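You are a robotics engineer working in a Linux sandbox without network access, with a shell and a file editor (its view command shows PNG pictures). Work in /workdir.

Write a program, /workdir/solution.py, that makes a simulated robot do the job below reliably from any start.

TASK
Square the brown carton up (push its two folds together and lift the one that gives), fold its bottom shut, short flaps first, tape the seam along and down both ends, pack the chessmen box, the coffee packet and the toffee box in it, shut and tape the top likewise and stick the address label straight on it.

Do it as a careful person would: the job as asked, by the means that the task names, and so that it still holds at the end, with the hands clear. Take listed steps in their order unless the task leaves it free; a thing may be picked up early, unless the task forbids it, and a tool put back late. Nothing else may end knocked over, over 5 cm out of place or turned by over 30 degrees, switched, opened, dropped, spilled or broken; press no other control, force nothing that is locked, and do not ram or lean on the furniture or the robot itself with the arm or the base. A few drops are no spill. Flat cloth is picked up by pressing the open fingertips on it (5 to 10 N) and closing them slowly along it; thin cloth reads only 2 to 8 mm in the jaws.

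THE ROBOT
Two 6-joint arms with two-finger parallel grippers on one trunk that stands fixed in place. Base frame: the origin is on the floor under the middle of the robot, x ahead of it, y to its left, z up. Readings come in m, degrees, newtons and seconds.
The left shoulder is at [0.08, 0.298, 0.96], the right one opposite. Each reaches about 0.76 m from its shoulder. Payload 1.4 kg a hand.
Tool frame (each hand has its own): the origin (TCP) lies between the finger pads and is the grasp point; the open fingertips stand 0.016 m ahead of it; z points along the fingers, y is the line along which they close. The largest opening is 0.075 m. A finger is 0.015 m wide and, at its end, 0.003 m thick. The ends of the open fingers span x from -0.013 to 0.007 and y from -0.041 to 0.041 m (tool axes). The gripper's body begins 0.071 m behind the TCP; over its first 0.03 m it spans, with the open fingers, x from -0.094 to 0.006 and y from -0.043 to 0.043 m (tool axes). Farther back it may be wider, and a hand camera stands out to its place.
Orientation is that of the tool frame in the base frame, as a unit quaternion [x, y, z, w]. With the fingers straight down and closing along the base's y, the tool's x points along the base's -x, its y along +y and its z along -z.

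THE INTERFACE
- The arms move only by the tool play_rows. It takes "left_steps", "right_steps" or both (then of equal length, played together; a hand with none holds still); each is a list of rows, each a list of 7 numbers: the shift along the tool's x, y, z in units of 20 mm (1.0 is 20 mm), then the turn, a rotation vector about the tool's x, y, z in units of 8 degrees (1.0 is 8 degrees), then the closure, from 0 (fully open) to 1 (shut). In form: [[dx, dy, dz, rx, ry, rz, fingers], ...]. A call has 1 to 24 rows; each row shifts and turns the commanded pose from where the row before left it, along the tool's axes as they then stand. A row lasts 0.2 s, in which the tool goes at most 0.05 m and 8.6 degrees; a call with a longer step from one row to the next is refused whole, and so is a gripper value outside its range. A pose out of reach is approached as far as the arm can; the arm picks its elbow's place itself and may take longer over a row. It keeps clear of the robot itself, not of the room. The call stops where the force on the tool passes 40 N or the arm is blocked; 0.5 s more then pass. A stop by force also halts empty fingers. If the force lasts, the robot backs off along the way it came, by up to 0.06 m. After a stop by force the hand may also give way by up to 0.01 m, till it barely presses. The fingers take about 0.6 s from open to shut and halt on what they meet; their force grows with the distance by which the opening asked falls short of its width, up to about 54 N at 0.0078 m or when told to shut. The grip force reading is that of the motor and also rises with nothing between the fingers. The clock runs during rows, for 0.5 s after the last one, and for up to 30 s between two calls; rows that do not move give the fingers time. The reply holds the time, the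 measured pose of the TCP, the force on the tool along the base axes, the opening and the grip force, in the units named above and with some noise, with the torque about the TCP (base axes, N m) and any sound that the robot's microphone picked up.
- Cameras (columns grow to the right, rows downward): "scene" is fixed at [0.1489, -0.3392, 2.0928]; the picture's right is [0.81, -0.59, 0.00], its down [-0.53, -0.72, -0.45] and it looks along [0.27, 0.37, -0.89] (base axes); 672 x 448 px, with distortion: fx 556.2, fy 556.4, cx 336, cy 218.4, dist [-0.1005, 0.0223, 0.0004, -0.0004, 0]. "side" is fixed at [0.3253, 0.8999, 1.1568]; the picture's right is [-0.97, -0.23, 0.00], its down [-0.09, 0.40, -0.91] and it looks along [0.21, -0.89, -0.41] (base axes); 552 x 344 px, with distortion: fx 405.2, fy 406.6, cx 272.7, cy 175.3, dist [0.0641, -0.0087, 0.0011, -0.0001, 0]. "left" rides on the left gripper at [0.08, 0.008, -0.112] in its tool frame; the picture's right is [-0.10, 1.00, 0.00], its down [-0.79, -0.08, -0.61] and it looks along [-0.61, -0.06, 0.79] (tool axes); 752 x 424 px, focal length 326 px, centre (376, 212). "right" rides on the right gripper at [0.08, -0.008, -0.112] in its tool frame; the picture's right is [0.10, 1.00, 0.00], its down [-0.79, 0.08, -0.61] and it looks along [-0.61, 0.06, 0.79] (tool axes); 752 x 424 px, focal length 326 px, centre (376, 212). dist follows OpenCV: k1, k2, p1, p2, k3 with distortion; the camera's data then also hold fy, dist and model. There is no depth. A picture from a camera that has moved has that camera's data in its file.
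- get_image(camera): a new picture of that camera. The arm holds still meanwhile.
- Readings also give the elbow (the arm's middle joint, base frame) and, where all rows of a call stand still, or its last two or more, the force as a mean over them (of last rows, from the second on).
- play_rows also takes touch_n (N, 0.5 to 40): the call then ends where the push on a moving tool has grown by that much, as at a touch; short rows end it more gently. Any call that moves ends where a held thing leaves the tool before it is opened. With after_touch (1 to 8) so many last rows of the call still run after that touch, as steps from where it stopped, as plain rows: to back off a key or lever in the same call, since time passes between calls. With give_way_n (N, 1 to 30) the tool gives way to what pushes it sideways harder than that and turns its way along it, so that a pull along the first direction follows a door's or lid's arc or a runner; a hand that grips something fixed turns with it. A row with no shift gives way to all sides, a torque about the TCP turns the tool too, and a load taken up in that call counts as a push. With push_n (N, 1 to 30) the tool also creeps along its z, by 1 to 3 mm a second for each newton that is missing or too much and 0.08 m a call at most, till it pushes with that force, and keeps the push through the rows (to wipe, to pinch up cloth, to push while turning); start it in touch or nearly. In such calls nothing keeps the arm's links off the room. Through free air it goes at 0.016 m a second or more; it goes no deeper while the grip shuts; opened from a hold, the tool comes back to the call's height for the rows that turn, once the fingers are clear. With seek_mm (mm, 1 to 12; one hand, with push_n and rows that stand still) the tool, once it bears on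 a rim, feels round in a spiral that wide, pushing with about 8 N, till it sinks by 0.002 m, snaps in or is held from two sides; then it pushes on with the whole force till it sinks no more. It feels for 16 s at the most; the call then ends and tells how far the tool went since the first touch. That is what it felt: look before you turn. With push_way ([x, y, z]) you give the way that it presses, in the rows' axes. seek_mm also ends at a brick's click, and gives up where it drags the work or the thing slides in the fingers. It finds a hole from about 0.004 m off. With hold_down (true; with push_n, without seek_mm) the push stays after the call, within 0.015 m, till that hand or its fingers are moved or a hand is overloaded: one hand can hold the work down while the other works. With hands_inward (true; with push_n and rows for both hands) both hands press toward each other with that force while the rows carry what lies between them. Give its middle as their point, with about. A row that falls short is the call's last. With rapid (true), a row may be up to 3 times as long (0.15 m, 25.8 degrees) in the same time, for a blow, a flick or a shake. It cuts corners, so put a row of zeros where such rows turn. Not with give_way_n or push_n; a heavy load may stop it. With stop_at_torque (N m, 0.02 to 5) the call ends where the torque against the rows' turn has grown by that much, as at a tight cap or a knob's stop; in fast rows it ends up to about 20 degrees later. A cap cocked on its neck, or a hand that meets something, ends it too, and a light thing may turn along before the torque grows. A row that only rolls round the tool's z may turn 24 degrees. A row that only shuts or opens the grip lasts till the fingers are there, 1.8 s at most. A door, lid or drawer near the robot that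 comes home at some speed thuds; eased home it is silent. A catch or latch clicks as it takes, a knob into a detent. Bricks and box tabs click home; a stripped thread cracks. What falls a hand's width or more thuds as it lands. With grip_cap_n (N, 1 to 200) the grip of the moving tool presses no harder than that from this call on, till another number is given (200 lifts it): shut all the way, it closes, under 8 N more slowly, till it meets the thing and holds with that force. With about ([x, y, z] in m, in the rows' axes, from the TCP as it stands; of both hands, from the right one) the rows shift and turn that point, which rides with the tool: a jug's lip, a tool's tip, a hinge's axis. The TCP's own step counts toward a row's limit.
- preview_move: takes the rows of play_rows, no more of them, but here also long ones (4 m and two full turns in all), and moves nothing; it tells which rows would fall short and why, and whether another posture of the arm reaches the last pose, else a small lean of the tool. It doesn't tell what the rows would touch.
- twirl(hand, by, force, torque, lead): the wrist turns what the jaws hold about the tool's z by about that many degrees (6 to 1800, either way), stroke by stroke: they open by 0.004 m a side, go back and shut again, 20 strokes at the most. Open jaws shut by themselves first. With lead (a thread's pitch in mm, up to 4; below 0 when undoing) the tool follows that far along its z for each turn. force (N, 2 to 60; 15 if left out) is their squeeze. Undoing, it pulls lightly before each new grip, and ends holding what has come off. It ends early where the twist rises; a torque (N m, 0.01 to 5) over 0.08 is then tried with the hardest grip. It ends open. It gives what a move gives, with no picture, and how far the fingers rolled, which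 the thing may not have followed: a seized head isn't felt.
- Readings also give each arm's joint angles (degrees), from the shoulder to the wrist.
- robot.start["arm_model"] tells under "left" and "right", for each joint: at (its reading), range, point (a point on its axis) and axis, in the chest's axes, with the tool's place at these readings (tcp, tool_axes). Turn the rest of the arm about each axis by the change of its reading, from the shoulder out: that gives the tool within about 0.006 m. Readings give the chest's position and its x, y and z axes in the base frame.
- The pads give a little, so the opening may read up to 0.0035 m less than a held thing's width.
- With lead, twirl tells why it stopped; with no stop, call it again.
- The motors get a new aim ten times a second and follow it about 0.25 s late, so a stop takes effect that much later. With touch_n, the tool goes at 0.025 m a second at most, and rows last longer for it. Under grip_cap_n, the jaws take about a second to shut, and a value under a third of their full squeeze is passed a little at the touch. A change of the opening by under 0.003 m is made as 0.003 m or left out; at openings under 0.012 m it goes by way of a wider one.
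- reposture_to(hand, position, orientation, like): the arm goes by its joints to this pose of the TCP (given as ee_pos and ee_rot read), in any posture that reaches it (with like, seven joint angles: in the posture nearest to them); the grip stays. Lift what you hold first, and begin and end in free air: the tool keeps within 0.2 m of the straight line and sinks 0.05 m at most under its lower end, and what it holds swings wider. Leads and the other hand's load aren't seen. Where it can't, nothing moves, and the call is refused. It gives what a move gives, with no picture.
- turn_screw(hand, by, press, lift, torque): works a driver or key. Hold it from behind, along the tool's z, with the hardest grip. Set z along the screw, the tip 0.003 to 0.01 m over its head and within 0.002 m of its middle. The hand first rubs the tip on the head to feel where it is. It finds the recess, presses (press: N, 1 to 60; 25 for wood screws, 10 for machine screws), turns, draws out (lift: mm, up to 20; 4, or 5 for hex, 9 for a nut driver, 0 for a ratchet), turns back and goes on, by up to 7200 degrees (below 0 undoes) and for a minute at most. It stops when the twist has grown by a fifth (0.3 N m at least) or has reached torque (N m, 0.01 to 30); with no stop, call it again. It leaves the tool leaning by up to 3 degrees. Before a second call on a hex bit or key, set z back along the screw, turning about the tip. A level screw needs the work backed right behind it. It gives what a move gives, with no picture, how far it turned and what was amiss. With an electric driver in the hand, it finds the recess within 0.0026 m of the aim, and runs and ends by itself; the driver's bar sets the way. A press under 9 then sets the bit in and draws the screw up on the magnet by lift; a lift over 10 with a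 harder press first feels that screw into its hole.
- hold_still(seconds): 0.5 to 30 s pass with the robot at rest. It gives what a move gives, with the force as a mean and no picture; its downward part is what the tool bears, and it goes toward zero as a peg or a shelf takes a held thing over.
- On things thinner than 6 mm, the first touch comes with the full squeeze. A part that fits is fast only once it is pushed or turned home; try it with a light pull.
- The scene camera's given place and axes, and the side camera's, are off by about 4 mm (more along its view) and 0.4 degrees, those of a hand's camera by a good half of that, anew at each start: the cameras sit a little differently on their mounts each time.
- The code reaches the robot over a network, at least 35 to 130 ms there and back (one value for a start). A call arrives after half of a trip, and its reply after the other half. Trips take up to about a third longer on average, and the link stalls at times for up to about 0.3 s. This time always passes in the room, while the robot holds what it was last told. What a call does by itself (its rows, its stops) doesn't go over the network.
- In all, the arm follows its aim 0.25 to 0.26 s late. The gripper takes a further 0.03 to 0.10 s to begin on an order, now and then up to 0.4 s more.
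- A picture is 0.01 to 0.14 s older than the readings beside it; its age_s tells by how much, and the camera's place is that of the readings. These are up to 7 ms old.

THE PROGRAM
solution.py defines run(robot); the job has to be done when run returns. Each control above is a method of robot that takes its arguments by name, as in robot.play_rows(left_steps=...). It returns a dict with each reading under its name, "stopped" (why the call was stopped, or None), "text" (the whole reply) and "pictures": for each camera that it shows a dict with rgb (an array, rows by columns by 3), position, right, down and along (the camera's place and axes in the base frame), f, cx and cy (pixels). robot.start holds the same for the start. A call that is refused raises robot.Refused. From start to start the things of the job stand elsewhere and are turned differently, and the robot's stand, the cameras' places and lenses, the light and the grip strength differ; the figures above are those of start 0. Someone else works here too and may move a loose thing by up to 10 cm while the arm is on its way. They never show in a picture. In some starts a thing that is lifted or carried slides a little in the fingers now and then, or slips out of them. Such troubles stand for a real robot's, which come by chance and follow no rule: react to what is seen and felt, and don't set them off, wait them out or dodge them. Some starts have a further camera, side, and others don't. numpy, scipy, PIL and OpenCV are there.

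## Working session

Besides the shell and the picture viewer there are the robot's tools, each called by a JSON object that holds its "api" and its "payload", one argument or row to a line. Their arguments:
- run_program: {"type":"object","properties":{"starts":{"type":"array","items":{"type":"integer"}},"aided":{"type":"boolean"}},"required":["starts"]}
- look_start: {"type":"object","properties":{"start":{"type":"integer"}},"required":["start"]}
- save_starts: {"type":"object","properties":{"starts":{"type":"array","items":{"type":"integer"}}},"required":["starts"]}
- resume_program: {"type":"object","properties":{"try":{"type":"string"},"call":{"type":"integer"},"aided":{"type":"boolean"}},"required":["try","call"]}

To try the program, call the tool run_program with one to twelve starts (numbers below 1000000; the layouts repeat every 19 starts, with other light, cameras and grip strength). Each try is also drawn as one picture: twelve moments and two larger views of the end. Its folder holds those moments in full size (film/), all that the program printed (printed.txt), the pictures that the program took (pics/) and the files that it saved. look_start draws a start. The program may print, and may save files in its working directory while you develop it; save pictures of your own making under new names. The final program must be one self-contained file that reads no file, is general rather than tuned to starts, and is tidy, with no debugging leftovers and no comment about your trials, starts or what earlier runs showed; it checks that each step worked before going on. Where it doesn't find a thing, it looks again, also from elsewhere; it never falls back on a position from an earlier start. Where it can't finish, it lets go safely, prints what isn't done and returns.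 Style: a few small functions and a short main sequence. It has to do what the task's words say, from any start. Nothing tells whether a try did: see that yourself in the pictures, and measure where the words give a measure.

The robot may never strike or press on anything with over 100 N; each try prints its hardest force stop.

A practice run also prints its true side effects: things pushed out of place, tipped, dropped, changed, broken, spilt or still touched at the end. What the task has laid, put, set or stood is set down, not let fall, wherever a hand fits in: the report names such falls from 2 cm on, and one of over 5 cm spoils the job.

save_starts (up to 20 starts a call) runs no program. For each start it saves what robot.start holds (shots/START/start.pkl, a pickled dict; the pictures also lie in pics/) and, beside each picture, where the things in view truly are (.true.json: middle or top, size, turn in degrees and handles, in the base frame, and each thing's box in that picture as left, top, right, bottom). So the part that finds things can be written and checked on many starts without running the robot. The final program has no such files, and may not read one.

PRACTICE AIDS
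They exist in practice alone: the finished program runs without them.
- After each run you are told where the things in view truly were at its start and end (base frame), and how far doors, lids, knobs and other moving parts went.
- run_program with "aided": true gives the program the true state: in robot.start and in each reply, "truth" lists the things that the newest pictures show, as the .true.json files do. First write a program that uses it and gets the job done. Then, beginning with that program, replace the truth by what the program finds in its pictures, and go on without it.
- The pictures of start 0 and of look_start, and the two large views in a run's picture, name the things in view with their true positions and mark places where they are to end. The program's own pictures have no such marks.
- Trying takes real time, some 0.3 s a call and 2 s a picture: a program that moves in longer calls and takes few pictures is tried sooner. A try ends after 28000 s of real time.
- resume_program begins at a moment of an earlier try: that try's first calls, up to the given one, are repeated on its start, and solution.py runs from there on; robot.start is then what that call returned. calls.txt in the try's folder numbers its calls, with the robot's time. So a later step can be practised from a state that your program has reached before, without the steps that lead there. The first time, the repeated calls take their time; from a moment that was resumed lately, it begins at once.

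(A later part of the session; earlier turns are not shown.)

```bash
cd /workdir; cat src/00* src/10_motion.py src/15_room.py
```

```text
import re
from functools import lru_cache, partial
from itertools import combinations, islice, product

import cv2
import numpy as np
from scipy.ndimage import maximum_filter1d
from scipy.spatial.distance import cdist
from scipy.spatial.transform import Rotation as Rot

HANDS = ("left", "right")
X, Y, Z = np.eye(3)


class Trouble(Exception):
    """A step didn't work."""


def require(condition, otherwise):
    if not condition:
        raise Trouble(otherwise)
    return condition


def unit(v):
    v = np.asarray(v, float)
    return v / np.linalg.norm(v)


def pose(p=(0, 0, 0), R=np.eye(3)):
    T = np.eye(4)
    T[:3, :3], T[:3, 3] = R, p
    return T


def turn(axis, degrees):
    return Rot.from_rotvec(unit(axis) * np.radians(degrees)).as_matrix()


def nudge(x):
    """A pose from a shift and a rotation vector in degrees."""
    return pose(x[:3], Rot.from_rotvec(np.radians(x[3:6])).as_matrix())


def aim(z, x):
    """The tool's axes with the fingers along z and the camera's side toward x."""
    z = unit(z)
    y = unit(np.cross(z, x))
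    return np.column_stack([np.cross(y, z), y, z])


def at(T, p):
    return np.asarray(p, float) @ T[:3, :3].T + T[:3, 3]


inv = np.linalg.inv
DOWN = aim(-Z, -X)


def apart(A, B):
    """The distance and the angle (degrees) between two poses."""
    return np.linalg.norm(A[:3, 3] - B[:3, 3]), np.degrees(Rot.from_matrix(A[:3, :3].T @ B[:3, :3]).magnitude())


def blend(A, B, s):
    w = Rot.from_matrix(A[:3, :3].T @ B[:3, :3]).as_rotvec()
    return pose(A[:3, 3] + s * (B[:3, 3] - A[:3, 3]), A[:3, :3] @ Rot.from_rotvec(s * w).as_matrix())


class Arm:
    """Closed-form kinematics of one arm. Joint angles are in degrees; the true ones differ from the readings, and the arm sits a little off its place."""

    STIFFNESS = np.radians([230, 230, 230, 12, 12, 12])
    WEIGHTS, SAG = np.array([0, 12.8, 8.8, 4.4, 0, 8.8]), np.array([0, 0.047, 0.055, 0.25, 0.25, 0])

    def __init__(self, model, chest):
        base, shoulder, _, elbow, wrist, bend, roll = np.array(model["point"]) + chest
        q, tool = np.radians(model["at"]), pose(model["tcp"] + np.array(chest), np.array(model["tool_axes"]).T)
        self.range = np.delete(model["range"], 2, axis=0)
        self.base, self.side = np.r_[base[:2], shoulder[2]], np.sign(model["axis"][0][2])
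        self.inset, self.upper, self.fore = (np.linalg.norm(d) for d in (shoulder - self.base, elbow - shoulder, wrist - elbow))
        self.crook = q[1] + q[3] - np.arccos((wrist - elbow)[2] / self.fore)
        link = unit(np.cross(model["axis"][4], model["axis"][5]))
        link *= (bend - wrist) @ link
        self.link, self.centre = np.linalg.norm(link), at(inv(tool), wrist + link)
        self.adjust(np.zeros(6), np.zeros(6))

    def adjust(self, offset, seat):
        self.offset, self.seat = offset, pose(self.base) @ nudge(seat) @ spun(Y, -0.7) @ pose(-self.base)
        self.unseat = inv(self.seat)

    def chain(self, q):
        """The tool's pose, and a point on each joint's axis with that axis."""
        a = np.radians(q)
        out = np.array([np.cos(a[0]), self.side * np.sin(a[0]), 0])
        across = np.array([-out[1], out[0], 0])
        upper, fore, link, bend = (np.sin(t) * out + np.cos(t) * Z for t in (a[1], a[1] + a[2] - self.crook, a[1:4].sum(), a[1:4].sum() + np.pi / 2))
        base, shoulder, elbow, wrist, centre = self.base + np.cumsum([0 * Z, self.inset * out, self.upper * upper, self.fore * fore, self.link * link], axis=0)
        z = np.sin(a[4]) * link + self.side * np.cos(a[4]) * across
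        y = np.sin(a[4]) * across - self.side * np.cos(a[4]) * link
        c, s = np.cos(a[5]), self.side * np.sin(a[5])
        R = np.column_stack([c * bend + s * y, c * y - s * bend, z])
        axes = np.array([self.side * Z, across, across, across, self.side * bend, self.side * z])
        return self.seat @ pose(centre - R @ self.centre, R), at(self.seat, [base, shoulder, elbow, wrist, centre, centre]), axes @ self.seat[:3, :3].T

    def solve(self, T):
        """Joint angles for a tool pose, and how many degrees they keep from their limits (below 0: out of reach)."""
        T = self.unseat @ T
        reach = at(T, self.centre) - self.base
        yaw = np.arctan2(reach[1], reach[0])
        out, across = np.array([[np.cos(yaw), np.sin(yaw), 0], [-np.sin(yaw), np.cos(yaw), 0]])
        z = T[:3, 2]
        pitch = np.pi - np.arctan2(z @ out, -z[2])
        bend = np.cos(pitch) * out - np.sin(pitch) * Z
        r, h = reach @ out - self.inset - self.link * np.sin(pitch), reach[2] - self.link * np.cos(pitch)
        cosine = (r * r + h * h - self.upper ** 2 - self.fore ** 2) / (2 * self.upper * self.fore)
        elbow = np.arccos(np.clip(cosine, -1, 1))
        shoulder = np.arctan2(r, h) - np.arctan2(self.fore * np.sin(elbow), self.upper + self.fore * np.cos(elbow))
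        roll = self.side * np.arctan2(-T[:3, 1] @ bend, T[:3, 0] @ bend)
        q = np.degrees([self.side * yaw, shoulder, elbow + self.crook, pitch - shoulder - elbow - self.crook, np.arccos(np.clip(self.side * z @ across, -1, 1)), roll])
        read = q - self.offset
        return q, min((read - self.range[:, 0]).min(), (self.range[:, 1] - read).min(), (0.985 - cosine) * 150)

    def droop(self, q):
        """How far each joint gives, unread, under the weight of the links beyond it."""
        T, points, axes = self.chain(q)
        levers = np.vstack([(points[:-1] + points[1:]) / 2, at(T, (-0.035, 0, -0.11))]) - points[:, None]
        torque = np.triu(levers[..., 0] * axes[:, 1:2] - levers[..., 1] * axes[:, :1]) @ self.WEIGHTS
        return self.SAG * torque + 0.1 * np.tanh(torque / 0.15)

    def sense(self, T):
        """The true joint angles at which the robot reads this pose."""
        q = self.solve(self.seat @ T)[0] + self.offset
        return q + self.droop(q)

    def jacobian(self, q):
        T, points, axes = self.chain(q)
        return np.vstack([np.cross(axes, T[:3, 3] - points).T, axes.T])

    def order(self, T, wrench):
        """The pose to command so that the soft arm is truly at T while it exerts this force and torque."""
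        q, margin = self.solve(T)
        if margin < -3:
            raise Trouble("a pose is out of reach")
        q = q - self.offset - self.droop(q) + wrench @ self.jacobian(q) / self.STIFFNESS
        return self.unseat @ self.chain(np.clip(q, self.range[:, 0] + [1, 1, 18, 1, 1, 1], self.range[:, 1] - 1))[0]


class Step:
    """A pose of the tool with the force that a point of the tool exerts there."""

    def __init__(self, T, force=(0, 0, 0), point=(0, 0, 0.016)):
        self.T, self.wrench = T, np.r_[force, np.cross(T[:3, :3] @ point, force)]

    def toward(self, other, s):
        step = Step(blend(self.T, other.T, s))
        step.wrench = self.wrench + s * (other.wrench - self.wrench)
        return step


def camera_pose(picture):
    return pose(picture["position"], Rot.from_matrix(np.column_stack([picture[k] for k in ("right", "down", "along")])).as_matrix())


def short_steps(lines):
    """The hands' poses after the first ones, with others between them where a step is too long for a row."""
    for last, line in zip(lines, lines[1:]):
        n = 1 + int(max(max(np.array(apart(last[h], line[h])) / (0.048, 8.4)) for h in line))
        yield from ({h: blend(last[h], line[h], (k + 1) / n) for h in line} for k in range(n))


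def row(A, B, closure):
    D = inv(A) @ B
    return np.r_[D[:3, 3] / 0.02, Rot.from_matrix(D[:3, :3]).as_rotvec(degrees=True) / 8, closure].tolist()


class Body:
    """Moves both hands through true poses and keeps the latest readings."""

    def __init__(self, robot):
        self.robot, self.now, self.heard, self.clamped, self.astray = robot, robot.start, "", {}, set()
        self.arm = {h: Arm(self.now["arm_model"][h], self.now["chest position"]) for h in HANDS}
        self.told = {h: self.read(h) for h in HANDS}
        self.goal = {h: Step(self.tool(h)) for h in HANDS}
        self.closure = {h: 0.0 for h in HANDS}
        self.load = {h: (0, np.zeros(3)) for h in HANDS}
        self.lens = {h: inv(self.told[h]) @ camera_pose(self.now["pictures"][h]) for h in HANDS}
        self.mount = {camera: np.zeros(6) for camera in self.now["pictures"]}

    def read(self, hand):
        return pose(self.now[hand + "_ee_pos"], Rot.from_quat(self.now[hand + "_ee_rot"]).as_matrix())

    def joints(self, hand):
        return self.arm[hand].sense(self.read(hand))

    def tool(self, hand):
        return self.arm[hand].chain(self.joints(hand))[0]

    def opening(self, hand):
        return self.now[hand + "_opening"]

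    def picture(self, camera):
        return self.robot.get_image(camera=camera)["pictures"][camera]

    def order(self, hand, step):
        weight, centre = self.load[hand]
        return self.arm[hand].order(step.T, step.wrench + Step(step.T, weight * Z, centre).wrench)

    def play(self, tracks, **options):
        """Play the steps, one a row where they are short enough. Losing touch with what isn't clamped doesn't end them."""
        lines = [{h: self.order(h, step) for h, step in zip(tracks, steps)} for steps in zip(*tracks.values())]
        while lines:
            lines = list(short_steps([self.told, *lines]))
            rows = {h + "_steps": [row(a[h], b[h], self.closure[h]) for a, b in zip([self.told, *lines], lines[:24])] for h in tracks}
            self.now = self.robot.play_rows(**rows, **options)
            self.heard += str(self.now.get("heard", ""))
            why = self.now["stopped"] or next((f"{k}: {v}" for k, v in self.now.items() if "out of reach" in k), None)
            self.told.update(lines[:24][-1])
            if why:
                self.told, self.astray = {h: self.read(h) for h in HANDS}, set(HANDS)
                if "left the tool" not in why or any(self.opening(h) < width / 2 for h, width in self.clamped.items()):
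                    self.goal = {h: Step(self.tool(h)) for h in HANDS}
                    raise Trouble(why)
                print("   went on after:", why[:70])  # dbg
            lines = lines[int(re.search(r"row (\d+)|$", why)[1] or 1) if why else 24:]
        self.goal.update({h: track[-1] for h, track in tracks.items()})

    def move(self, speed=0.15, spin=35, rest=0, **ways):
        """Each named hand goes straight through its poses or steps; the hands keep time with each other."""
        ways = {h: [self.goal[h]] + [s if isinstance(s, Step) else Step(s) for s in (w if isinstance(w, list) else [w])] for h, w in ways.items()}
        tracks = {h: [] for h in ways}
        for i in range(1, max(map(len, ways.values()))):
            legs = {h: (w[min(i - 1, len(w) - 1)], w[min(i, len(w) - 1)]) for h, w in ways.items()}
            seconds = max(max(np.array(apart(a.T, b.T)) / (speed, spin)) + np.linalg.norm(a.wrench[:3] - b.wrench[:3]) / 20 for a, b in legs.values())
            n = max(1, int(np.ceil(seconds / 0.2 - 1e-6)))
            for h, (a, b) in legs.items():
                tracks[h] += [a.toward(b, (k + 1) / n) for k in range(n)]
        self.play({h: t + t[-1:] * rest for h, t in tracks.items()})

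    def pair(self, steps, **pace):
        """Both hands go through steps that are given side by side."""
        self.move(**dict(zip(HANDS, map(list, zip(*steps)))), **pace)

    def swing(self, hand, way, speed=0.2, spin=38, rest=0):
        """Go through these joint angles on straight lines of the joints."""
        arm, track = self.arm[hand], []
        for q0, q1 in zip(way, way[1:]):
            poses = [arm.chain(q)[0] for q in np.linspace(q0, q1, 11)]
            n = int(np.ceil(50 * max(max(d / speed, a / spin) for d, a in map(apart, poses, poses[1:])))) or 1
            track += [Step(arm.chain(q)[0]) for q in np.linspace(q0, q1, n + 1)[1:]]
        if hand in self.astray:
            self.play({hand: track[:2]})
            self.realign(hand)
            track = track[2:] or track[-1:]
        self.play({hand: track + track[-1:] * rest})

    def realign(self, hand):
        """A stop leaves the commanded pose uncertain; in free air it can be set anew."""
        T = self.told[hand]
        self.astray.discard(hand)
        self.now = self.robot.reposture_to(hand=hand, position=T[:3, 3].tolist(), orientation=Rot.from_matrix(T[:3, :3]).as_quat().tolist(), like=list(self.now[hand + "_joint angles"]))

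    def wait(self, seconds):
        self.now = self.robot.hold_still(seconds=seconds)

    def grip(self, hand, closure, rows=1, **options):
        self.closure[hand] = closure
        self.clamped.pop(hand, None)
        self.play({hand: [self.goal[hand]] * rows}, **options)


TIP = 0.016


def tip(p, R, point=(0, 0, TIP)):
    """The tool pose that puts this point of the tool at p."""
    return pose(np.asarray(p) - R @ point, R)


def up(T, height):
    return pose(height * Z) @ T


def back(T, distance):
    return T @ pose(-distance * Z)


def heading(T):
    return np.degrees(np.arctan2(T[1, 0], T[0, 0]))


def spun(axis, degrees):
    return pose(R=turn(axis, degrees))


def leaning(azimuth, lean, tilt=0):
    """Tool axes with the fingers pointing down and toward an azimuth, the camera behind and below them."""
    return turn(Z, azimuth) @ turn(Y, -lean) @ turn(X, tilt) @ DOWN


def hand_balls():
    """Balls (x, y, z, radius, finger's side) that fill the gripper, in its tool frame."""
    balls = [(x, y, -0.084, 0.015, 0) for x in np.linspace(-0.082, -0.006, 5) for y in np.linspace(-0.031, 0.031, 4)]
    balls += [(-0.044, 0, z, 0.03, 0) for z in (-0.115, -0.14, -0.166)]
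    balls += [(x, 0, -0.126, 0.007, 0) for x in (0, 0.02, 0.04, 0.06)] + [(0.09, 0, -0.126, 0.021, 0)]
    for depth in (0.002, 0.012, 0.024, 0.036, 0.048, 0.06, 0.074):
        r, back = 0.0015 + 0.12 * depth, -0.001 - 0.7 * depth - 5.5 * depth ** 2
        balls += [(x, side * r, TIP - depth, r, side) for side in (-1, 1) for x in np.linspace(0.007 - r, back, 2 + int(depth / 0.015))]
    return np.array(balls)


HAND = hand_balls()


CUBE = np.array([[i, j, k] for i in (0, 1) for j in (0, 1) for k in (0, 1)])
EDGES = np.array([(a, a | bit) for a in range(8) for bit in (1, 2, 4) if not a & bit])


def block(x, y, z):
    """The corners of a box with these spans."""
    return np.where(CUBE, [x[1], y[1], z[1]], [x[0], y[0], z[0]]).astype(float)


TRUNK = np.array([block((-0.12, 0.16), (-0.47, 0.47), (0.79, 0.877)), block((-0.08, 0), (-0.04, 0.04), (0.87, 2))]
                 + [block((0.02, 0.12), (y - 0.045, y + 0.045), (0.87, 1)) for y in (-0.3, 0.3)])


def balls(arm, q, gap):
    """Centres and radii of balls that fill the hand, wrist and forearm."""
    T, points, axes = arm.chain(q)
    elbow, wrist, centre = points[2:5]
    behind = -arm.side * axes[4]
    links = [centre + 0.07 * behind, (centre + wrist) / 2 + 0.055 * behind, *np.linspace(wrist, elbow, 7)]
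    return np.vstack([at(T, HAND[:, :3] + np.outer(HAND[:, 4], gap / 2 * Y)), links]), np.r_[HAND[:, 3], [0.037] * len(links)]


def hulls(arm, q, gap):
    """Convex shapes that hold the fingers, the hand and the links."""
    centres, radii = balls(arm, q, gap)
    T, points, _ = arm.chain(q)
    cubes = np.r_[centres, points[1:2]][:, None] + np.r_[radii + 0.005, 0.045][:, None, None] * (2 * CUBE - 1) @ T[:3, :3].T
    hand, links = cubes[:len(HAND)], cubes[len(HAND):]
    return [part.reshape(-1, 3) for part in (hand[HAND[:, 4] < 0], hand[HAND[:, 4] > 0], hand[:23], hand[23:28], np.r_[hand[22:23], links[:3]], links[2:-1], links[-2:])]


def distances(points, boxes):
    """How far each point lies outside each box."""
    sides = boxes[:, [4, 2, 1]] - boxes[:, :1]
    size = np.linalg.norm(sides, axis=2)
    axes = sides / size[..., None]
    d = np.abs((points @ axes.reshape(-1, 3).T).reshape(len(points), -1, 3) - np.einsum("bij,bj->bi", axes, boxes.mean(1))) - size / 2
    return np.linalg.norm(np.maximum(d, 0), axis=2) + np.minimum(d.max(2), 0)


LATTICE = np.prod(1 - np.abs(np.array(list(product(np.linspace(0, 1, 5), repeat=3)))[:, None] - CUBE), axis=2)


def between(thing, boxes):
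    """The distance between a thing and some boxes."""
    return min(distances((LATTICE @ a).reshape(-1, 3), b).min() for a, b in ((thing.solid(), boxes), (boxes, thing.solid())))


class Thing:
    """Boxes in a frame of their own; the first so many of them show in its colour."""

    def __init__(self, T, parts, colour=None, coloured=None):
        self.pose, self.parts, self.colour, self.coloured = T, np.reshape(parts, (-1, 8, 3)), colour, coloured
        self.size = np.ptp(self.parts[0], axis=0)

    def boxes(self):
        return at(self.pose, self.parts)

    solid = boxes

    def moved(self, T):
        return Thing(T, self.parts, self.colour, self.coloured)

    def varied(self, x):
        return self.moved(self.pose @ nudge(x))

    def spread(self):
        """How far the thing may be from its known pose when it slides and turns on the table."""
        across = np.abs(self.pose[2, :3]).round()
        return np.r_[0.00001 + 0.015 * (1 - across), 0.001 + 8 * across]


class Room:
    """What stands around the robot, the places planned for the work, and ways that keep clear."""

    def __init__(self, body):
        self.body, self.things, self.places, self.held, self.homes, self.seen, self.packed = body, {}, {}, {}, {}, {}, []

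    def besides(self, **things):
        """This room with some things added or replaced, for planning."""
        room = Room(self.body)
        room.things = {**self.things, **things}
        return room

    def spare(self, thing, skip=(), overhang=0.0):
        """The room that a thing would have on the table."""
        points = thing.solid().reshape(-1, 3)
        low, high = self.things["table"].parts[0, [0, 7], :2]
        others = np.concatenate([t.solid() for name, t in self.things.items() if name not in (*skip, "table")])
        return min(between(thing, others), np.minimum(points[:, :2] - low, high - points[:, :2]).min() + overhang)

    def shape(self, hand, q, gap=None):
        arm = self.body.arm[hand]
        centres, radii = balls(arm, q, self.body.opening(hand) if gap is None else gap)
        if hand in self.held:
            name, grip = self.held[hand]
            centres = np.vstack([centres, *at(arm.chain(q)[0] @ inv(grip), LATTICE[::4] @ self.things[name].parts)])
        return centres, np.pad(radii, (0, len(centres) - len(radii)))

    def gauge(self, hand, skip=(), gap=None):
        """A function that tells the room left around this arm at given joint angles."""
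        skip = (*skip, *(name for name, _ in self.held.values()))
        boxes = np.concatenate([thing.boxes() for name, thing in self.things.items() if name not in skip])
        other = HANDS[hand == "left"]
        theirs, sizes = self.shape(other, self.body.joints(other))

        def clearance(q):
            centres, radii = self.shape(hand, q, gap)
            if "fingers" in skip:
                radii[:len(HAND)][HAND[:, 2] > -0.04] = -1
            upper = np.linspace(*self.body.arm[hand].chain(q)[1][1:3], 7)
            own = min((distances(centres, TRUNK).min(1) - radii).min(), (cdist(centres[:28], upper).min(1) - radii[:28]).min() - 0.042)
            if own < 0.04:
                read, fat = balls(self.body.arm[hand], q - self.body.arm[hand].offset, gap or 0)
                own = min(own, (distances(at(self.body.arm[hand].unseat, read), TRUNK).min(1) - fat).min() - 0.009)
            near = min((distances(centres, boxes).min(1) - radii).min(), 4 * own)
            return near if other in skip else min(near, (cdist(centres, theirs) - radii[:, None] - sizes).min())
        return clearance

    def choose(self, options, skip, gap, fits=None, least=0.15):
        """Of options (poses by hand, handicap, result), the result of the one that the arms take most easily, or None.

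        An option's ease runs from 0 to 1; fits(result) may lower it."""
        gauge = lru_cache(partial(self.gauge, skip=(*skip, *HANDS), gap=gap))
        best, chosen = -np.inf, None
        for ways, handicap, result in sorted(options, key=lambda option: option[1]):
            ease, needed, postures = 1, max(least, best + handicap), []
            for hand, T in ((h, T) for h, poses in ways.items() for T in poses if ease > needed):
                q, margin = self.body.arm[hand].solve(T)
                ease = min(ease, margin / 15, (80 - abs(q[4] - 90)) / 15)
                postures.append((hand, q))
            for hand, q in postures:
                ease = min(ease, gauge(hand)(q) / 0.015) if ease > needed else ease
            ease = min(ease, fits(result)) if fits and ease > needed else ease
            if ease > needed:
                best, chosen = ease - handicap, result
                self.ease = (round(float(ease), 2), round(float(handicap), 2))  # dbg
        return chosen

    def travel(self, hand, T, keep=0.025, skip=(), **pace):
        """Take the hand to a pose through free air."""
        arm = self.body.arm[hand]
        clearance = self.gauge(hand, skip, max(self.body.opening(hand), 0.075 * (1 - self.body.closure[hand])))
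        for margin in (keep, keep / 2, keep / 5):
            way = find_way(arm, clearance, self.body.goal[hand].T, T, margin)
            if way:
                return self.body.swing(hand, way, **pace)
            print("   travel", hand, "lacks", margin)  # dbg
        raise Trouble(f"there is no free way for the {hand} hand")


LEVERS = np.radians([0.4, 0.4, 0.35, 0.25, 0.2, 0.12])


def find_way(arm, clearance, start, goal, keep):
    """Joint angles between which straight moves keep clear, found by growing a tree from either end."""
    rng = np.random.default_rng(0)
    ends = np.array([arm.solve(start)[0], arm.solve(goal)[0]])
    tight = np.array([clearance(q) for q in ends]) - 0.003

    def free(a, b):
        qs = rng.permutation(np.linspace(a, b, 2 + int(np.abs(a - b) @ LEVERS / 0.015)))
        return all(clearance(q) >= min(keep, *(tight + 0.12 * np.abs(ends - q) @ LEVERS)) for q in qs)

    if free(*ends):
        return list(ends)
    trees = [[[q]] for q in ends]
    for n in range(600):
        tree, other = trees[n % 2], trees[1 - n % 2]
        branch = tree[-1] if n < 8 else tree[rng.integers(len(tree))]
        spread = rng.normal(0, rng.uniform(0.2, 1), 6) * (n >= 8)
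        q, margin = arm.solve(pose(0.04 * Z + 0.08 * spread[:3]) @ arm.chain(branch[-1])[0] @ nudge(spread * [0, 0, 0, 20, 20, 20]))
        if margin > 3 and free(branch[-1], q):
            tree.append(branch + [q])
            nearest = min(other, key=lambda b: np.abs(b[-1] - q) @ LEVERS)
            for mate in (nearest, other[-1]):
                if free(q, mate[-1]):
                    way = (tree[-1] + mate[::-1])[::1 - n % 2 * 2]
                    for k in range(len(way) - 2, 0, -1):
                        if free(way[k - 1], way[k + 1]):
                            del way[k]
                    return way
    return Nonecat: 'src/00*': No such file or directory
```

```bash
cd /workdir; cat src/20_vision.py src/22_carton.py src/25_gun.py src/27_look.py
```

```text
def ramp(value, low, high):
    return np.clip((value - low) / (high - low), 0, 1)


def sample(image, uv):
    flat = np.asarray(uv, np.float32).reshape(len(uv), -1, 2)
    return cv2.remap(image, flat[..., 0], flat[..., 1], cv2.INTER_LINEAR, borderValue=np.nan).reshape(np.shape(uv)[:-1])


class View:
    """A picture, its camera and the part of it that the robot hides."""

    def __init__(self, body, camera):
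        picture = body.picture(camera)
        self.body, self.camera, self.given = body, camera, camera_pose(picture)
        self.focal = np.array([picture["f"], picture.get("fy", picture["f"])])
        self.centre = np.array([picture["cx"], picture["cy"]]) - 0.5
        self.dist = picture.get("dist", np.zeros(5))
        self.read = {h: self.given @ inv(body.lens[h]) if h == camera else body.read(h) for h in HANDS}
        self.gaps = {h: body.opening(h) for h in HANDS}
        rgb = cv2.GaussianBlur(picture["rgb"].astype(np.float32), (0, 0), 0.7)
        self.size = rgb.shape[:2]
        self.place()
        table = self.cover([block((0.2, 0.8), (-0.5, 0.7), (TABLE, TABLE))]) & ~self.hidden
        grey = (np.ptp(rgb, axis=2) < 0.2 * rgb.max(2)) & (rgb.max(2) > 60)
        grey = rgb[grey & table if (grey & table).sum() > 2000 else grey]
        self.rgb = rgb / (np.median(grey / grey.mean(1, keepdims=True), axis=0) * np.median(grey) if len(grey) else np.float32(150))

    def eye(self):
        T = self.given
        if self.camera in HANDS:
            arm = self.body.arm[self.camera]
            T = arm.chain(arm.sense(self.read[self.camera]))[0] @ self.body.lens[self.camera]
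        return T @ nudge(self.body.mount[self.camera])

    def place(self):
        self.pose = self.eye()
        self.hidden = self.cover([*TRUNK] + [s for h, arm in self.body.arm.items() for s in hulls(arm, arm.sense(self.read[h]), self.gaps[h])])

    def pixels(self, p):
        """Where points in the camera's own frame show."""
        k1, k2, p1, p2, k3 = self.dist
        x, y = np.moveaxis(p[..., :2] / np.maximum(p[..., 2:], 0.004), -1, 0)
        r = np.minimum(x * x + y * y, 1.5)
        g = 1 + r * (k1 + r * (k2 + r * k3))
        return np.stack([x * g + 2 * p1 * x * y + p2 * (r + 2 * x * x), y * g + p1 * (r + 2 * y * y) + 2 * p2 * x * y], -1) * self.focal + self.centre

    def local(self, p):
        return at(inv(self.pose), p)

    def project(self, p):
        return self.pixels(self.local(p))

    def cover(self, shapes):
        """The mask of convex shapes, given by their corners."""
        mask = np.zeros(self.size, np.uint8)
        for p in map(self.local, shapes):
            front, behind = p[p[:, 2] > 0.03], p[p[:, 2] <= 0.03, None]
            if len(front):
                cuts = front + (behind - front) * (front[:, 2:] - 0.03) / (front - behind)[..., 2:]
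                cv2.fillConvexPoly(mask, cv2.convexHull(self.pixels(np.vstack([front, *cuts])).round().astype(np.int32)), 1)
        return mask > 0

    def score(self, colour, cover=()):
        """How much each pixel has of a colour; NaN where it is hidden."""
        r, g, b = np.moveaxis(self.rgb, -1, 0)
        warmth, hue = (r - b) / (np.maximum(r, b) + 0.08), (g - b) / np.maximum(r - b, 0.01)
        ramps = {"brown": [(warmth, 0.1, 0.45), (hue, 0.36, 0.5)], "wood": [(warmth, 0.1, 0.45), (hue, 0.15, 0.3)],
                 "red": [(warmth, 0.1, 0.5), (hue, 0.35, 0.2)], "warm": [(warmth, 0.1, 0.6)], "blue": [(warmth, -0.14, -0.42)],
                 "grey": [(abs(warmth), 0.35, 0.1), (g, 0.35, 0.55)], "white": [(b, 0.45, 1.1)]}[colour]
        return np.where(self.hidden | self.cover(cover), np.nan, np.prod([ramp(*args) for args in ramps], axis=0)).astype(np.float32)


def outline(view, boxes, spacing=4):
    """Points on the silhouette of boxes, as weights on their corners, with their outward normals."""
    corners = boxes.reshape(-1, 3)
    pairs = (EDGES + 8 * np.arange(len(boxes))[:, None, None]).reshape(-1, 2)
    along = np.diff(view.pixels(corners)[pairs], axis=1)[:, 0]
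    length = np.linalg.norm(along, axis=1)
    counts = np.minimum(length / spacing, 24).astype(int) * (length > 2 * spacing) * (corners[pairs, 2] > 0.02).all(1)
    edge = np.repeat(np.arange(len(pairs)), counts)
    s = np.concatenate([(np.arange(n) + 0.5) / max(n, 1) for n in counts])
    weights = np.zeros((len(edge), len(corners)))
    weights[np.arange(len(edge))[:, None], pairs[edge]] = np.column_stack([1 - s, s])
    uv = view.pixels(weights @ corners)
    normal = along[edge][:, ::-1] * [1, -1] / length[edge, None]
    covered = np.zeros((2, len(uv)), bool)
    for box in boxes:
        hull = cv2.convexHull(view.pixels(box).astype(np.float32))[:, 0]
        side = np.roll(hull, -1, 0) - hull
        for gap in (0.05, 3, -0.05, -3):
            d = (uv + gap * normal)[:, None] - hull
            covered[int(gap < 0)] |= (side[:, 0] * d[..., 1] - side[:, 1] * d[..., 0] >= 0).all(1)
    normal[covered[0]] *= -1
    keep = covered[0] != covered[1]
    return weights[keep], normal[keep]


def match(view, score, boxes, reach):
    """Pairs outline points with the nearest clear fall of the score; also tells how many of them are in view."""
    weights, normal = outline(view, boxes)
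    p = weights @ boxes.reshape(-1, 3)
    scale = view.focal[0] / p[:, 2]
    reach = np.clip(reach * scale, 2.5, 60)
    steps = np.arange(-4.5 - int(reach.max(initial=3)), 5 + int(reach.max(initial=3)), 0.5)
    line = view.pixels(p)[:, None] + steps[:, None] * normal[:, None]
    values = sample(score, line) if len(p) else line[..., 0]
    near = values[:, 5:-11] + values[:, 7:-9] - values[:, 9:-7] - values[:, 11:-5]
    wide = values[:, 2:-14] - values[:, 14:-2]
    merit = np.nan_to_num((near + wide) * (wide > 0.25))
    far = np.abs(steps[8:-8]) / reach[:, None]
    merit *= (merit >= maximum_filter1d(merit, 7)) * (far < 1) * (1 - 0.6 * far)
    found = merit.max(1) > 0
    target = line[np.arange(len(p)), merit.argmax(1) + 8]
    return [a[found] for a in (weights, normal, target, reach)], np.isfinite(wide[:, wide.shape[1] // 2]).sum()


def fit(views, scores, model, spread, reaches):
    """Adjust x from zero until model(x), boxes in each camera's frame, lies on the pictured outlines.

    Returns x and the share of the outline that is met."""
    x = np.zeros(len(spread))
    for reach in reaches:
        seen, shown = zip(*(match(view, score, boxes, reach) for view, score, boxes in zip(views, scores, model(x))))

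        def misses(x):
            return np.concatenate([((v.pixels(w @ b.reshape(-1, 3)) - t) * n).sum(1) / r for v, b, (w, n, t, r) in zip(views, model(x), seen)])

        r, step = misses(x), 0 * x
        J = np.column_stack([(misses(x + 0.01 * d) - r) / 0.01 for d in np.diag(spread)])
        for scale in (1, 0.5, 0.3, 0.2, 0.2, 0.2):
            w = 3 / (1 + ((r + J @ step) / scale) ** 2) ** 1.5
            H = J.T * w @ J + np.eye(len(x))
            step = -np.linalg.solve(H, J.T @ (w * r) + x / spread)
        x += step * spread
    return x, (np.abs(misses(x)) < 0.5).sum() / max(sum(shown), 15)


CELL = 0.005


def cells(x, y, z):
    return np.stack(np.broadcast_arrays(*np.mgrid[x[0]:x[1] + CELL / 2:CELL, y[0]:y[1] + CELL / 2:CELL], z), -1)


def fuse(views, scores, points):
    """The mean score of points over the views that show them, the steeper the weightier; NaN where none does."""
    layers = np.array([sample(score, view.project(points)) for view, score in zip(views, scores)])
    rays = np.array([view.pose[:3, 3] - points for view in views]) ** 2
    weights = np.isfinite(layers) * (rays[..., 2] / rays.sum(-1)) ** 2
    return np.nansum(layers * weights, 0) / np.where(weights.any(0), weights.sum(0), np.nan)


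def search(views, scores, thing, area, yaws, taken=TRUNK):
    """The thing, shifted within an area and turned so that its colour fills it and doesn't surround it."""
    solid, middle = thing.solid(), thing.pose[:3, 3] * (1, 1, 0)
    low, high = solid[..., 2].min(), solid[..., 2].max()
    n = 5 + int(np.linalg.norm((solid - middle)[..., :2], axis=-1).max() / CELL)
    rim, places = np.array([-n, n]) * CELL, cells(*area, low + 0.004)
    merit = np.tile(-1.0 * (distances(places.reshape(-1, 3), taken).min(1) < 0.012).reshape(places.shape[:2]), (len(yaws), 1, 1))
    for z in low + (high - low) * np.linspace(0.8, 0.1, 1 + int((high - low) / 0.07)):
        layer, local = np.nan_to_num(fuse(views, scores, cells(*(area + rim), z)), nan=0.4), cells(rim, rim, z)
        for sums, yaw in zip(merit, yaws):
            d = distances(middle + local.reshape(-1, 3) @ turn(Z, yaw), solid).min(1).reshape(local.shape[:2])
            inside, ring = d < 0.001, (d > 0.004) & (d < 0.018)
            sums += cv2.filter2D(layer, -1, inside / inside.sum() - ring / ring.sum())[n:, n:][:len(sums), :sums.shape[1]]
    k, i, j = np.unravel_index(merit.argmax(), merit.shape)
    return thing.moved(pose(places[i, j] * (1, 1, 0), turn(Z, yaws[k])) @ pose(-middle) @ thing.pose)


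TABLE = 0.74
LONG, WIDE, CARD, FLAP = 0.22, 0.15, 0.0035, 0.075
RIM = (0.0507, 0.047)
TOP, SHUT = RIM[0] + CARD, (90, 90, 90, 90)


class Carton:
    """x runs along the seam and z along the tube. Sides 0 to 3 face -y, +x, +y and -x; folds are in degrees, inward."""

    colour, coloured = "brown", None

    def __init__(self, T, angle=90, under=(0, 0, 0, 0), over=(0, 0, 0, 0)):
        self.pose, self.angle, self.under, self.over = T, angle, np.array(under, float), np.array(over, float)

    def wall(self, side):
        """The frame at the middle of a wall's inner face, with y inward."""
        middle = (-WIDE / 2 * turn(Z, self.angle) @ X, LONG / 2 * X)[side % 2]
        return self.pose @ spun(Z, side // 2 * 180) @ pose(middle, turn(Z, side % 2 * self.angle))

    def flap(self, side, fold=None, under=False):
        """The frame at the middle of a flap's crease, with y inward and z along the flap."""
        fold = (self.under if under else self.over)[side] if fold is None else fold
        return self.wall(side) @ spun(Y, 180 * under) @ pose(RIM[side % 2] * Z, turn(X, -fold))

    def boxes(self):
        return at(self.pose, panels(self.angle, tuple(self.under), tuple(self.over)))

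    def moved(self, T):
        return Carton(T, self.angle, self.under, self.over)

    def stands(self):
        return abs(self.pose[2, 2]) > 0.7

    def solid(self):
        corners = at(inv(self.pose), self.boxes().reshape(-1, 3))
        return at(self.pose, [block(*zip(corners.min(0), corners.max(0)))])

    def varied(self, x):
        rise = abs(self.pose[2, 1]) * WIDE / 2 * np.diff(np.sin(np.radians([self.angle, self.angle + x[6]])))
        return Carton(up(self.pose @ nudge(x), rise), self.angle + x[6], self.under, self.over + x[7:])

    def spread(self):
        shut = self.over.min() > 80
        return np.r_[Thing.spread(self), 0.001 + 8 * (self.under.min() < 80 and not shut), 0.001 + (1 + 8 * (self.over > 15)) * (not shut)]

    def __repr__(self):  # dbg
        return f"{self.pose[:3, 3].round(3)} yaw={heading(self.pose):.1f} z={self.pose[2, 2]:.2f} a={self.angle:.0f} un={self.under.round().astype(int)} ov={self.over.round().astype(int)}"  # dbg

    def renamed(self, R):
        """The same carton, described in that one of its frames which is nearest to these axes."""
        order = [2, 1, 0, 3]
        flipped = Carton(self.pose @ spun(X, 180), 180 - self.angle, self.over[order], self.under[order])
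        turned = [Carton(c.pose @ spun(Z, 180), c.angle, np.roll(c.under, 2), np.roll(c.over, 2)) for c in (self, flipped)]
        return max([self, flipped] + turned, key=lambda c: np.sum(c.pose[:3, :3] * R))


@lru_cache
def panels(angle, under, over):
    """The walls and flaps as boxes in the carton's frame."""
    carton, boxes = Carton(np.eye(4), angle, under, over), []
    for side in range(4):
        half, rim = (LONG, WIDE)[side % 2] / 2, RIM[side % 2]
        boxes.append(at(carton.wall(side), block((-half, half), (-CARD, 0), (-rim, rim))))
        boxes += [at(carton.flap(side, under=end), block((0.003 - half, half - 0.003), (-CARD, 0), (0, FLAP))) for end in (True, False)]
    return np.array(boxes)


def on_flap(along, out, skew, facing):
    """The tool's pose in a flap's frame, with the jaws on its two faces."""
    return tip((along, -CARD / 2, out), turn(Y, skew) @ aim(-Z, facing * X))


ROLLER, ROLL, RADIUS = np.array([0.231, -0.033, 0]), np.array([0.128, 0.026, 0]), 0.012
GUN = [block((-0.06, 0.066), (-0.011, 0.011), (-0.017, 0.017)),
       *(ROLL + block((-0.051, 0.051), (-0.021, 0.021), (-0.029, 0.026)) @ turn(Z, a) for a in (0, 45, 90, 135)),
       ROLLER + block((-0.06, 0.012), (-0.012, 0.026), (-0.029, 0.026))]


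def gun_at(roller, way, slope):
    """The gun's pose with its roller here, drawn along this way with its handle raised by so many degrees."""
    nose = -turn(np.cross(way, Z), slope) @ way
    return tip(roller, aim(np.cross(Z, way), nose), ROLLER)


def gun_grip(lean, facing=1):
    """The tool's pose in the gun's frame, with its camera toward the nose or (facing -1) away from it."""
    return tip((0.055 if facing > 0 else 0.005 + 0.001 * lean, 0, -0.019), turn(Y, -lean) @ aim(-Z, facing * X))


def brick(size, colour):
    return Thing(pose((0, 0, TABLE + size[2] / 2)), (CUBE - 0.5) * size, colour)


GOODS = {"chessmen box": brick((0.125, 0.055, 0.042), "wood"), "coffee packet": brick((0.105, 0.056, 0.04), "red"), "toffee box": brick((0.09, 0.05, 0.034), "blue")}
LYING = aim(-X, -Y)
MODELS = {"carton": Carton(pose((0, 0, TABLE + 0.0063), LYING), 2), "gun": Thing(pose((0, 0, TABLE + 0.029)), GUN, "warm", 5),
          "label": Thing(pose((0, 0, TABLE + 0.075)), block((-0.057, 0.057), (-0.038, 0.038), (0, 0.0003)), "white"), **GOODS}
FEEDER = block((-0.033, 0.085), (-0.06, 0.06), (-0.075, -0.001))


def viewpoint(target, azimuth, slant, distance, roll=0):
    """The tool's pose from which its camera sees the target beyond the fingertips."""
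    return back(pose(target, leaning(azimuth, slant) @ turn(Z, roll)), distance) @ inv(pose((0.08, 0, -0.112), aim((-0.36, 0, 0.93), X)))


REST = {"left": viewpoint((0.44, 0.15, 0.8), -60, 52, 0.46, 15), "right": viewpoint((0.44, 0.15, 0.8), 72, 58, 0.6, -20)}


def rest(b, room, *hands):
    for hand in hands:
        b.closure[hand] = 0
        room.travel(hand, REST[hand], rest=1)


def look(b):
    return [View(b, camera) for camera in b.mount]


def look_around(b, room, hand, target, count):
    """Pictures of a place by one hand, from postures that differ as much as they can."""
    arm, clearance, rng = b.arm[hand], room.gauge(hand, gap=0.075), np.random.default_rng(1)
    postures, views = [], []
    for azimuth, slant, roll, distance in rng.uniform((-180, 5, -180, 0.3), (180, 50, 180, 0.45), (1500, 4)):
        q, margin = arm.solve(viewpoint(target, azimuth, slant, distance, roll))
        if margin > 10 and abs(q[4] - 90) < 60 and clearance(q) > 0.05:
            postures.append(q)
    visited = [np.mean(postures, axis=0)] if postures else []
    for _ in postures[:count]:
        visited.append(max(postures, key=lambda q: np.linalg.norm((q - visited) / np.std(postures, axis=0).clip(1), axis=1).min()))
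        room.travel(hand, arm.chain(visited[-1])[0], keep=0.04, rest=1)
        views.append(View(b, hand))
    return views


def calibrate(b, views, *things):
    """Find the joints' offsets and the arms' and cameras' true seats from pictures of flat things, and with them those things."""
    cameras = list(b.mount)
    seats = [[0.002, 0.002, 0.003] + [0.25] * 3 if c in HANDS else [0.004, 0.004, 0.008] + [0.4] * 3 for c in cameras]
    spread = np.ravel([[0.6, 0.5, 0.5, 2.5, 2.5, 2.5], [0.01, 0.004, 0.004, 0.35, 0.35, 0.01]] * 2 + seats + [thing.spread()[:6] for thing in things])

    def placed(x):
        return [thing.moved(thing.pose @ nudge(d)) for thing, d in zip(things, x.reshape(-1, 6)[-len(things):])]

    def model(x):
        x = x.reshape(-1, 6)
        b.arm["left"].adjust(*x[:2])
        b.arm["right"].adjust(*x[2:4])
        b.mount = dict(zip(cameras, x[4:]))
        return [at(eye, boxes) for boxes, eye in product([thing.boxes() for thing in placed(x)], [inv(view.eye()) for view in views])]

    x, met = fit(views * len(things), [v.score(thing.colour) for thing in things for v in views], model, spread, (0.05, 0.04, 0.025, 0.015, 0.008, 0.005, 0.003, 0.003))
    for view in views:
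        view.place()
    b.goal = {h: Step(b.tool(h)) for h in HANDS}
    print("calibrated", round(met, 2), *np.round(x.reshape(-1, 6)[:4] * ([[1] * 6, [1e3] * 3 + [1] * 3] * 2), 1))  # dbg
    require(met > 0.5, "the pictures don't agree")
    return placed(x)


def find_table(views):
    places = cells((0, 0.7), (-0.8, 1), TABLE)
    grey = np.ma.masked_invalid(fuse(views, [v.score("grey") for v in views], places))
    near = (grey[4:] - grey[:-4])[:90, 80:290].mean(1).argmax() + 2
    rise = (grey[:, 4:] - grey[:, :-4])[near + 5:].mean(0)
    right, left = places[0, [rise[:95].argmax() + 2, rise[280:].argmin() + 282], 1]
    return Thing(np.eye(4), block((places[near, 0, 0], 1), (right, left), (0.5, TABLE)))


def cloud(views):
    """Points of printed detail that two hand cameras' pictures agree on."""
    marks, points = [], []
    for view in views:
        mask = view.cover([block((0.5, 1), (-0.2, 0.55), (TABLE, 1.02))]) & ~view.hidden
        keys, looks = cv2.SIFT_create(700, contrastThreshold=0.02).detectAndCompute(np.uint8(np.clip(170 * view.rgb.mean(2), 0, 255)), np.uint8(mask))
        if view.camera in HANDS and len(keys) > 1:
            marks.append((view.pose[:3, 3], np.c_[(cv2.KeyPoint_convert(keys) - view.centre) / view.focal, np.ones(len(keys))] @ view.pose[:3, :3].T, looks))
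    for (p, rays_p, looks_p), (q, rays_q, looks_q) in combinations(marks, 2):
        for first, second in cv2.BFMatcher().knnMatch(looks_p, looks_q, 2):
            if first.distance < 0.8 * second.distance:
                u, v = unit(rays_p[first.queryIdx]), unit(rays_q[first.trainIdx])
                s, t = np.linalg.lstsq(np.c_[u, -v], q - p, rcond=None)[0]
                if u @ v < 0.98 and np.linalg.norm(p + s * u - q - t * v) < 0.003:
                    points.append(p + s * u)
    return np.reshape(points, (-1, 3))


def find_leaflet(views):
    points = cloud(views)
    points = points[distances(points, np.array([block((0.5, 1.1), (-0.25, 0.6), (TABLE + 0.05, 1.02))]))[:, 0] < 0]
    require(len(points) > 10, "the leaflet isn't found")
    planes = [(np.abs((points - p) @ turn(Z, yaw) @ turn(Y, 28) @ X) < 0.005, yaw) for p in points[::1 + len(points) // 100] for yaw in range(-25, 26)]
    on, yaw = max(planes, key=lambda plane: plane[0].sum())
    x, y, z = (points[on] @ turn(Z, yaw)).T
    right, left = np.sort(y)[[1, -2]]
    foot = turn(Z, yaw) @ (np.median(x - (z - TABLE) * np.tan(np.radians(28))), (right + left) / 2, TABLE)
    half = max(0.215, 0.39 - (left - right) / 2)
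    return Thing(pose(foot, turn(Z, yaw)), block((0, 0.03), (-half, half), (0, 0.3)) @ turn(Y, -28))


def refine(views, scores, thing, spread):
    """The share of a thing's outline that is met once it is fitted to the pictures, and the fitted thing."""
    def model(x):
        boxes = thing.varied(x).boxes()[:thing.coloured]
        return [view.local(boxes) for view in views]

    x, met = fit(views, scores, model, spread, (0.02, 0.012, 0.006, 0.004))
    return met, thing.varied(x)


def locate(room, name, views, guesses, roam=0.14):
    """Bring a thing's pose up to date if these pictures show it within so far of one of the guesses."""
    others = [thing for other, thing in room.things.items() if other not in (name, "table", "leaflet") and (name, other) != ("label", "feeder")]
    middle = guesses[0].pose[:3, 3]
    scores = [v.score(guesses[0].colour, [box for t in others if v.local(t.pose[:3, 3])[2] < v.local(middle)[2] or {t.colour, guesses[0].colour} == {"brown", "wood"} for box in t.boxes()]) for v in views]
    low, high = room.things["table"].parts[0, [0, 7], :2]
    area = np.c_[np.maximum(middle[:2] - roam, low + 0.04), np.minimum(middle[:2] + roam, high - 0.04)]
    taken = [box for thing in (*others, room.things["leaflet"]) for box in thing.solid()]
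    found = [refine(views, scores, guess, guess.spread()) for guess in guesses]
    for guess in guesses * 2:
        if max(met for met, _ in found) < 0.65:
            guess = search(views, scores, guess, area, range(-90, 90, 9) if name in GOODS else range(-54, 55, 6), np.array(taken))
            found.append(refine(views, scores, guess, guess.spread()))
            taken.append(guess.pose[:3, 3] + (CUBE - 0.5) * (0.03, 0.03, 0.3) * (len(guesses) == 1) + 1e-4 * CUBE)
    met, thing = max(found, key=lambda f: f[0])
    report(room, name, thing, met, len(found))  # dbg
    if met > 0.33:
        room.things[name] = room.seen[name] = thing
        if name == "label":
            room.things["feeder"] = Thing(thing.pose, FEEDER)
    return met > 0.33


def find(b, room, name, *guesses):
    """Look for a thing where it was or may be now; failing that, look for it from elsewhere with the free hands."""
    guesses, views = list(guesses) or [room.things[name]], look(b)
    if not locate(room, name, views, guesses):
        for hand in HANDS:
            if b.closure[hand] < 1 and not b.goal[hand].wrench.any():
                views += look_around(b, room, hand, guesses[0].pose[:3, 3], 2)
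                rest(b, room, hand)
        require(locate(room, name, views + look(b), guesses, roam=1), f"the {name} isn't found")
    return room.things[name]


def postures(room):
    """How the carton may be by now: as intended, as last seen, or with its walls or long flaps sprung back."""
    c, seen = room.things["carton"], room.seen["carton"]
    sprung = [Carton(c.pose, c.angle, c.under, c.over * (0.55, 1, 0.55, 1))] * bool(c.over[2] > 70)
    return [c, seen, *sprung] + [c.varied(change * np.eye(11)[6]) for change in (-25, -50, -70) if seen.angle < 78]


def survey(b, room):
    """Calibrate the arms and find everything on the table."""
    room.things = {"unseen": Thing(np.eye(4), [block((0.1, 1), (-0.7, 0.9), (0.5, 0.82)), block((0.57, 1), (-0.2, 0.55), (0.5, 1.02))])}
    rest(b, room, *sorted(HANDS, key=lambda h: -b.tool(h)[2, 3]))
    views = look(b)
    carton = search(views, [v.score("brown") for v in views], MODELS["carton"], ((0.15, 0.75), (-0.4, 0.6)), range(-60, 61, 6))
    for hand in HANDS:
        views += look_around(b, room, hand, carton.pose[:3, 3], 7) + [View(b, "scene")]
        rest(b, room, hand)
    room.seen["carton"], = calibrate(b, views, carton)
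    room.things = dict(room.seen, table=find_table(views), leaflet=find_leaflet(views))
    for name in ("gun", "label", *GOODS):
        guess = MODELS[name].moved(pose(carton.pose[:3, 3] * (1, 1, 0)) @ MODELS[name].pose)
        if not locate(room, name, views, [guess], roam=1):
            find(b, room, name, guess)
    for hand in HANDS:
        views += look_around(b, room, hand, room.things["label"].pose[:3, 3], 3)
        rest(b, room, hand)
    room.things["carton"], room.things["label"] = calibrate(b, views, room.things["carton"], room.things["label"])
```

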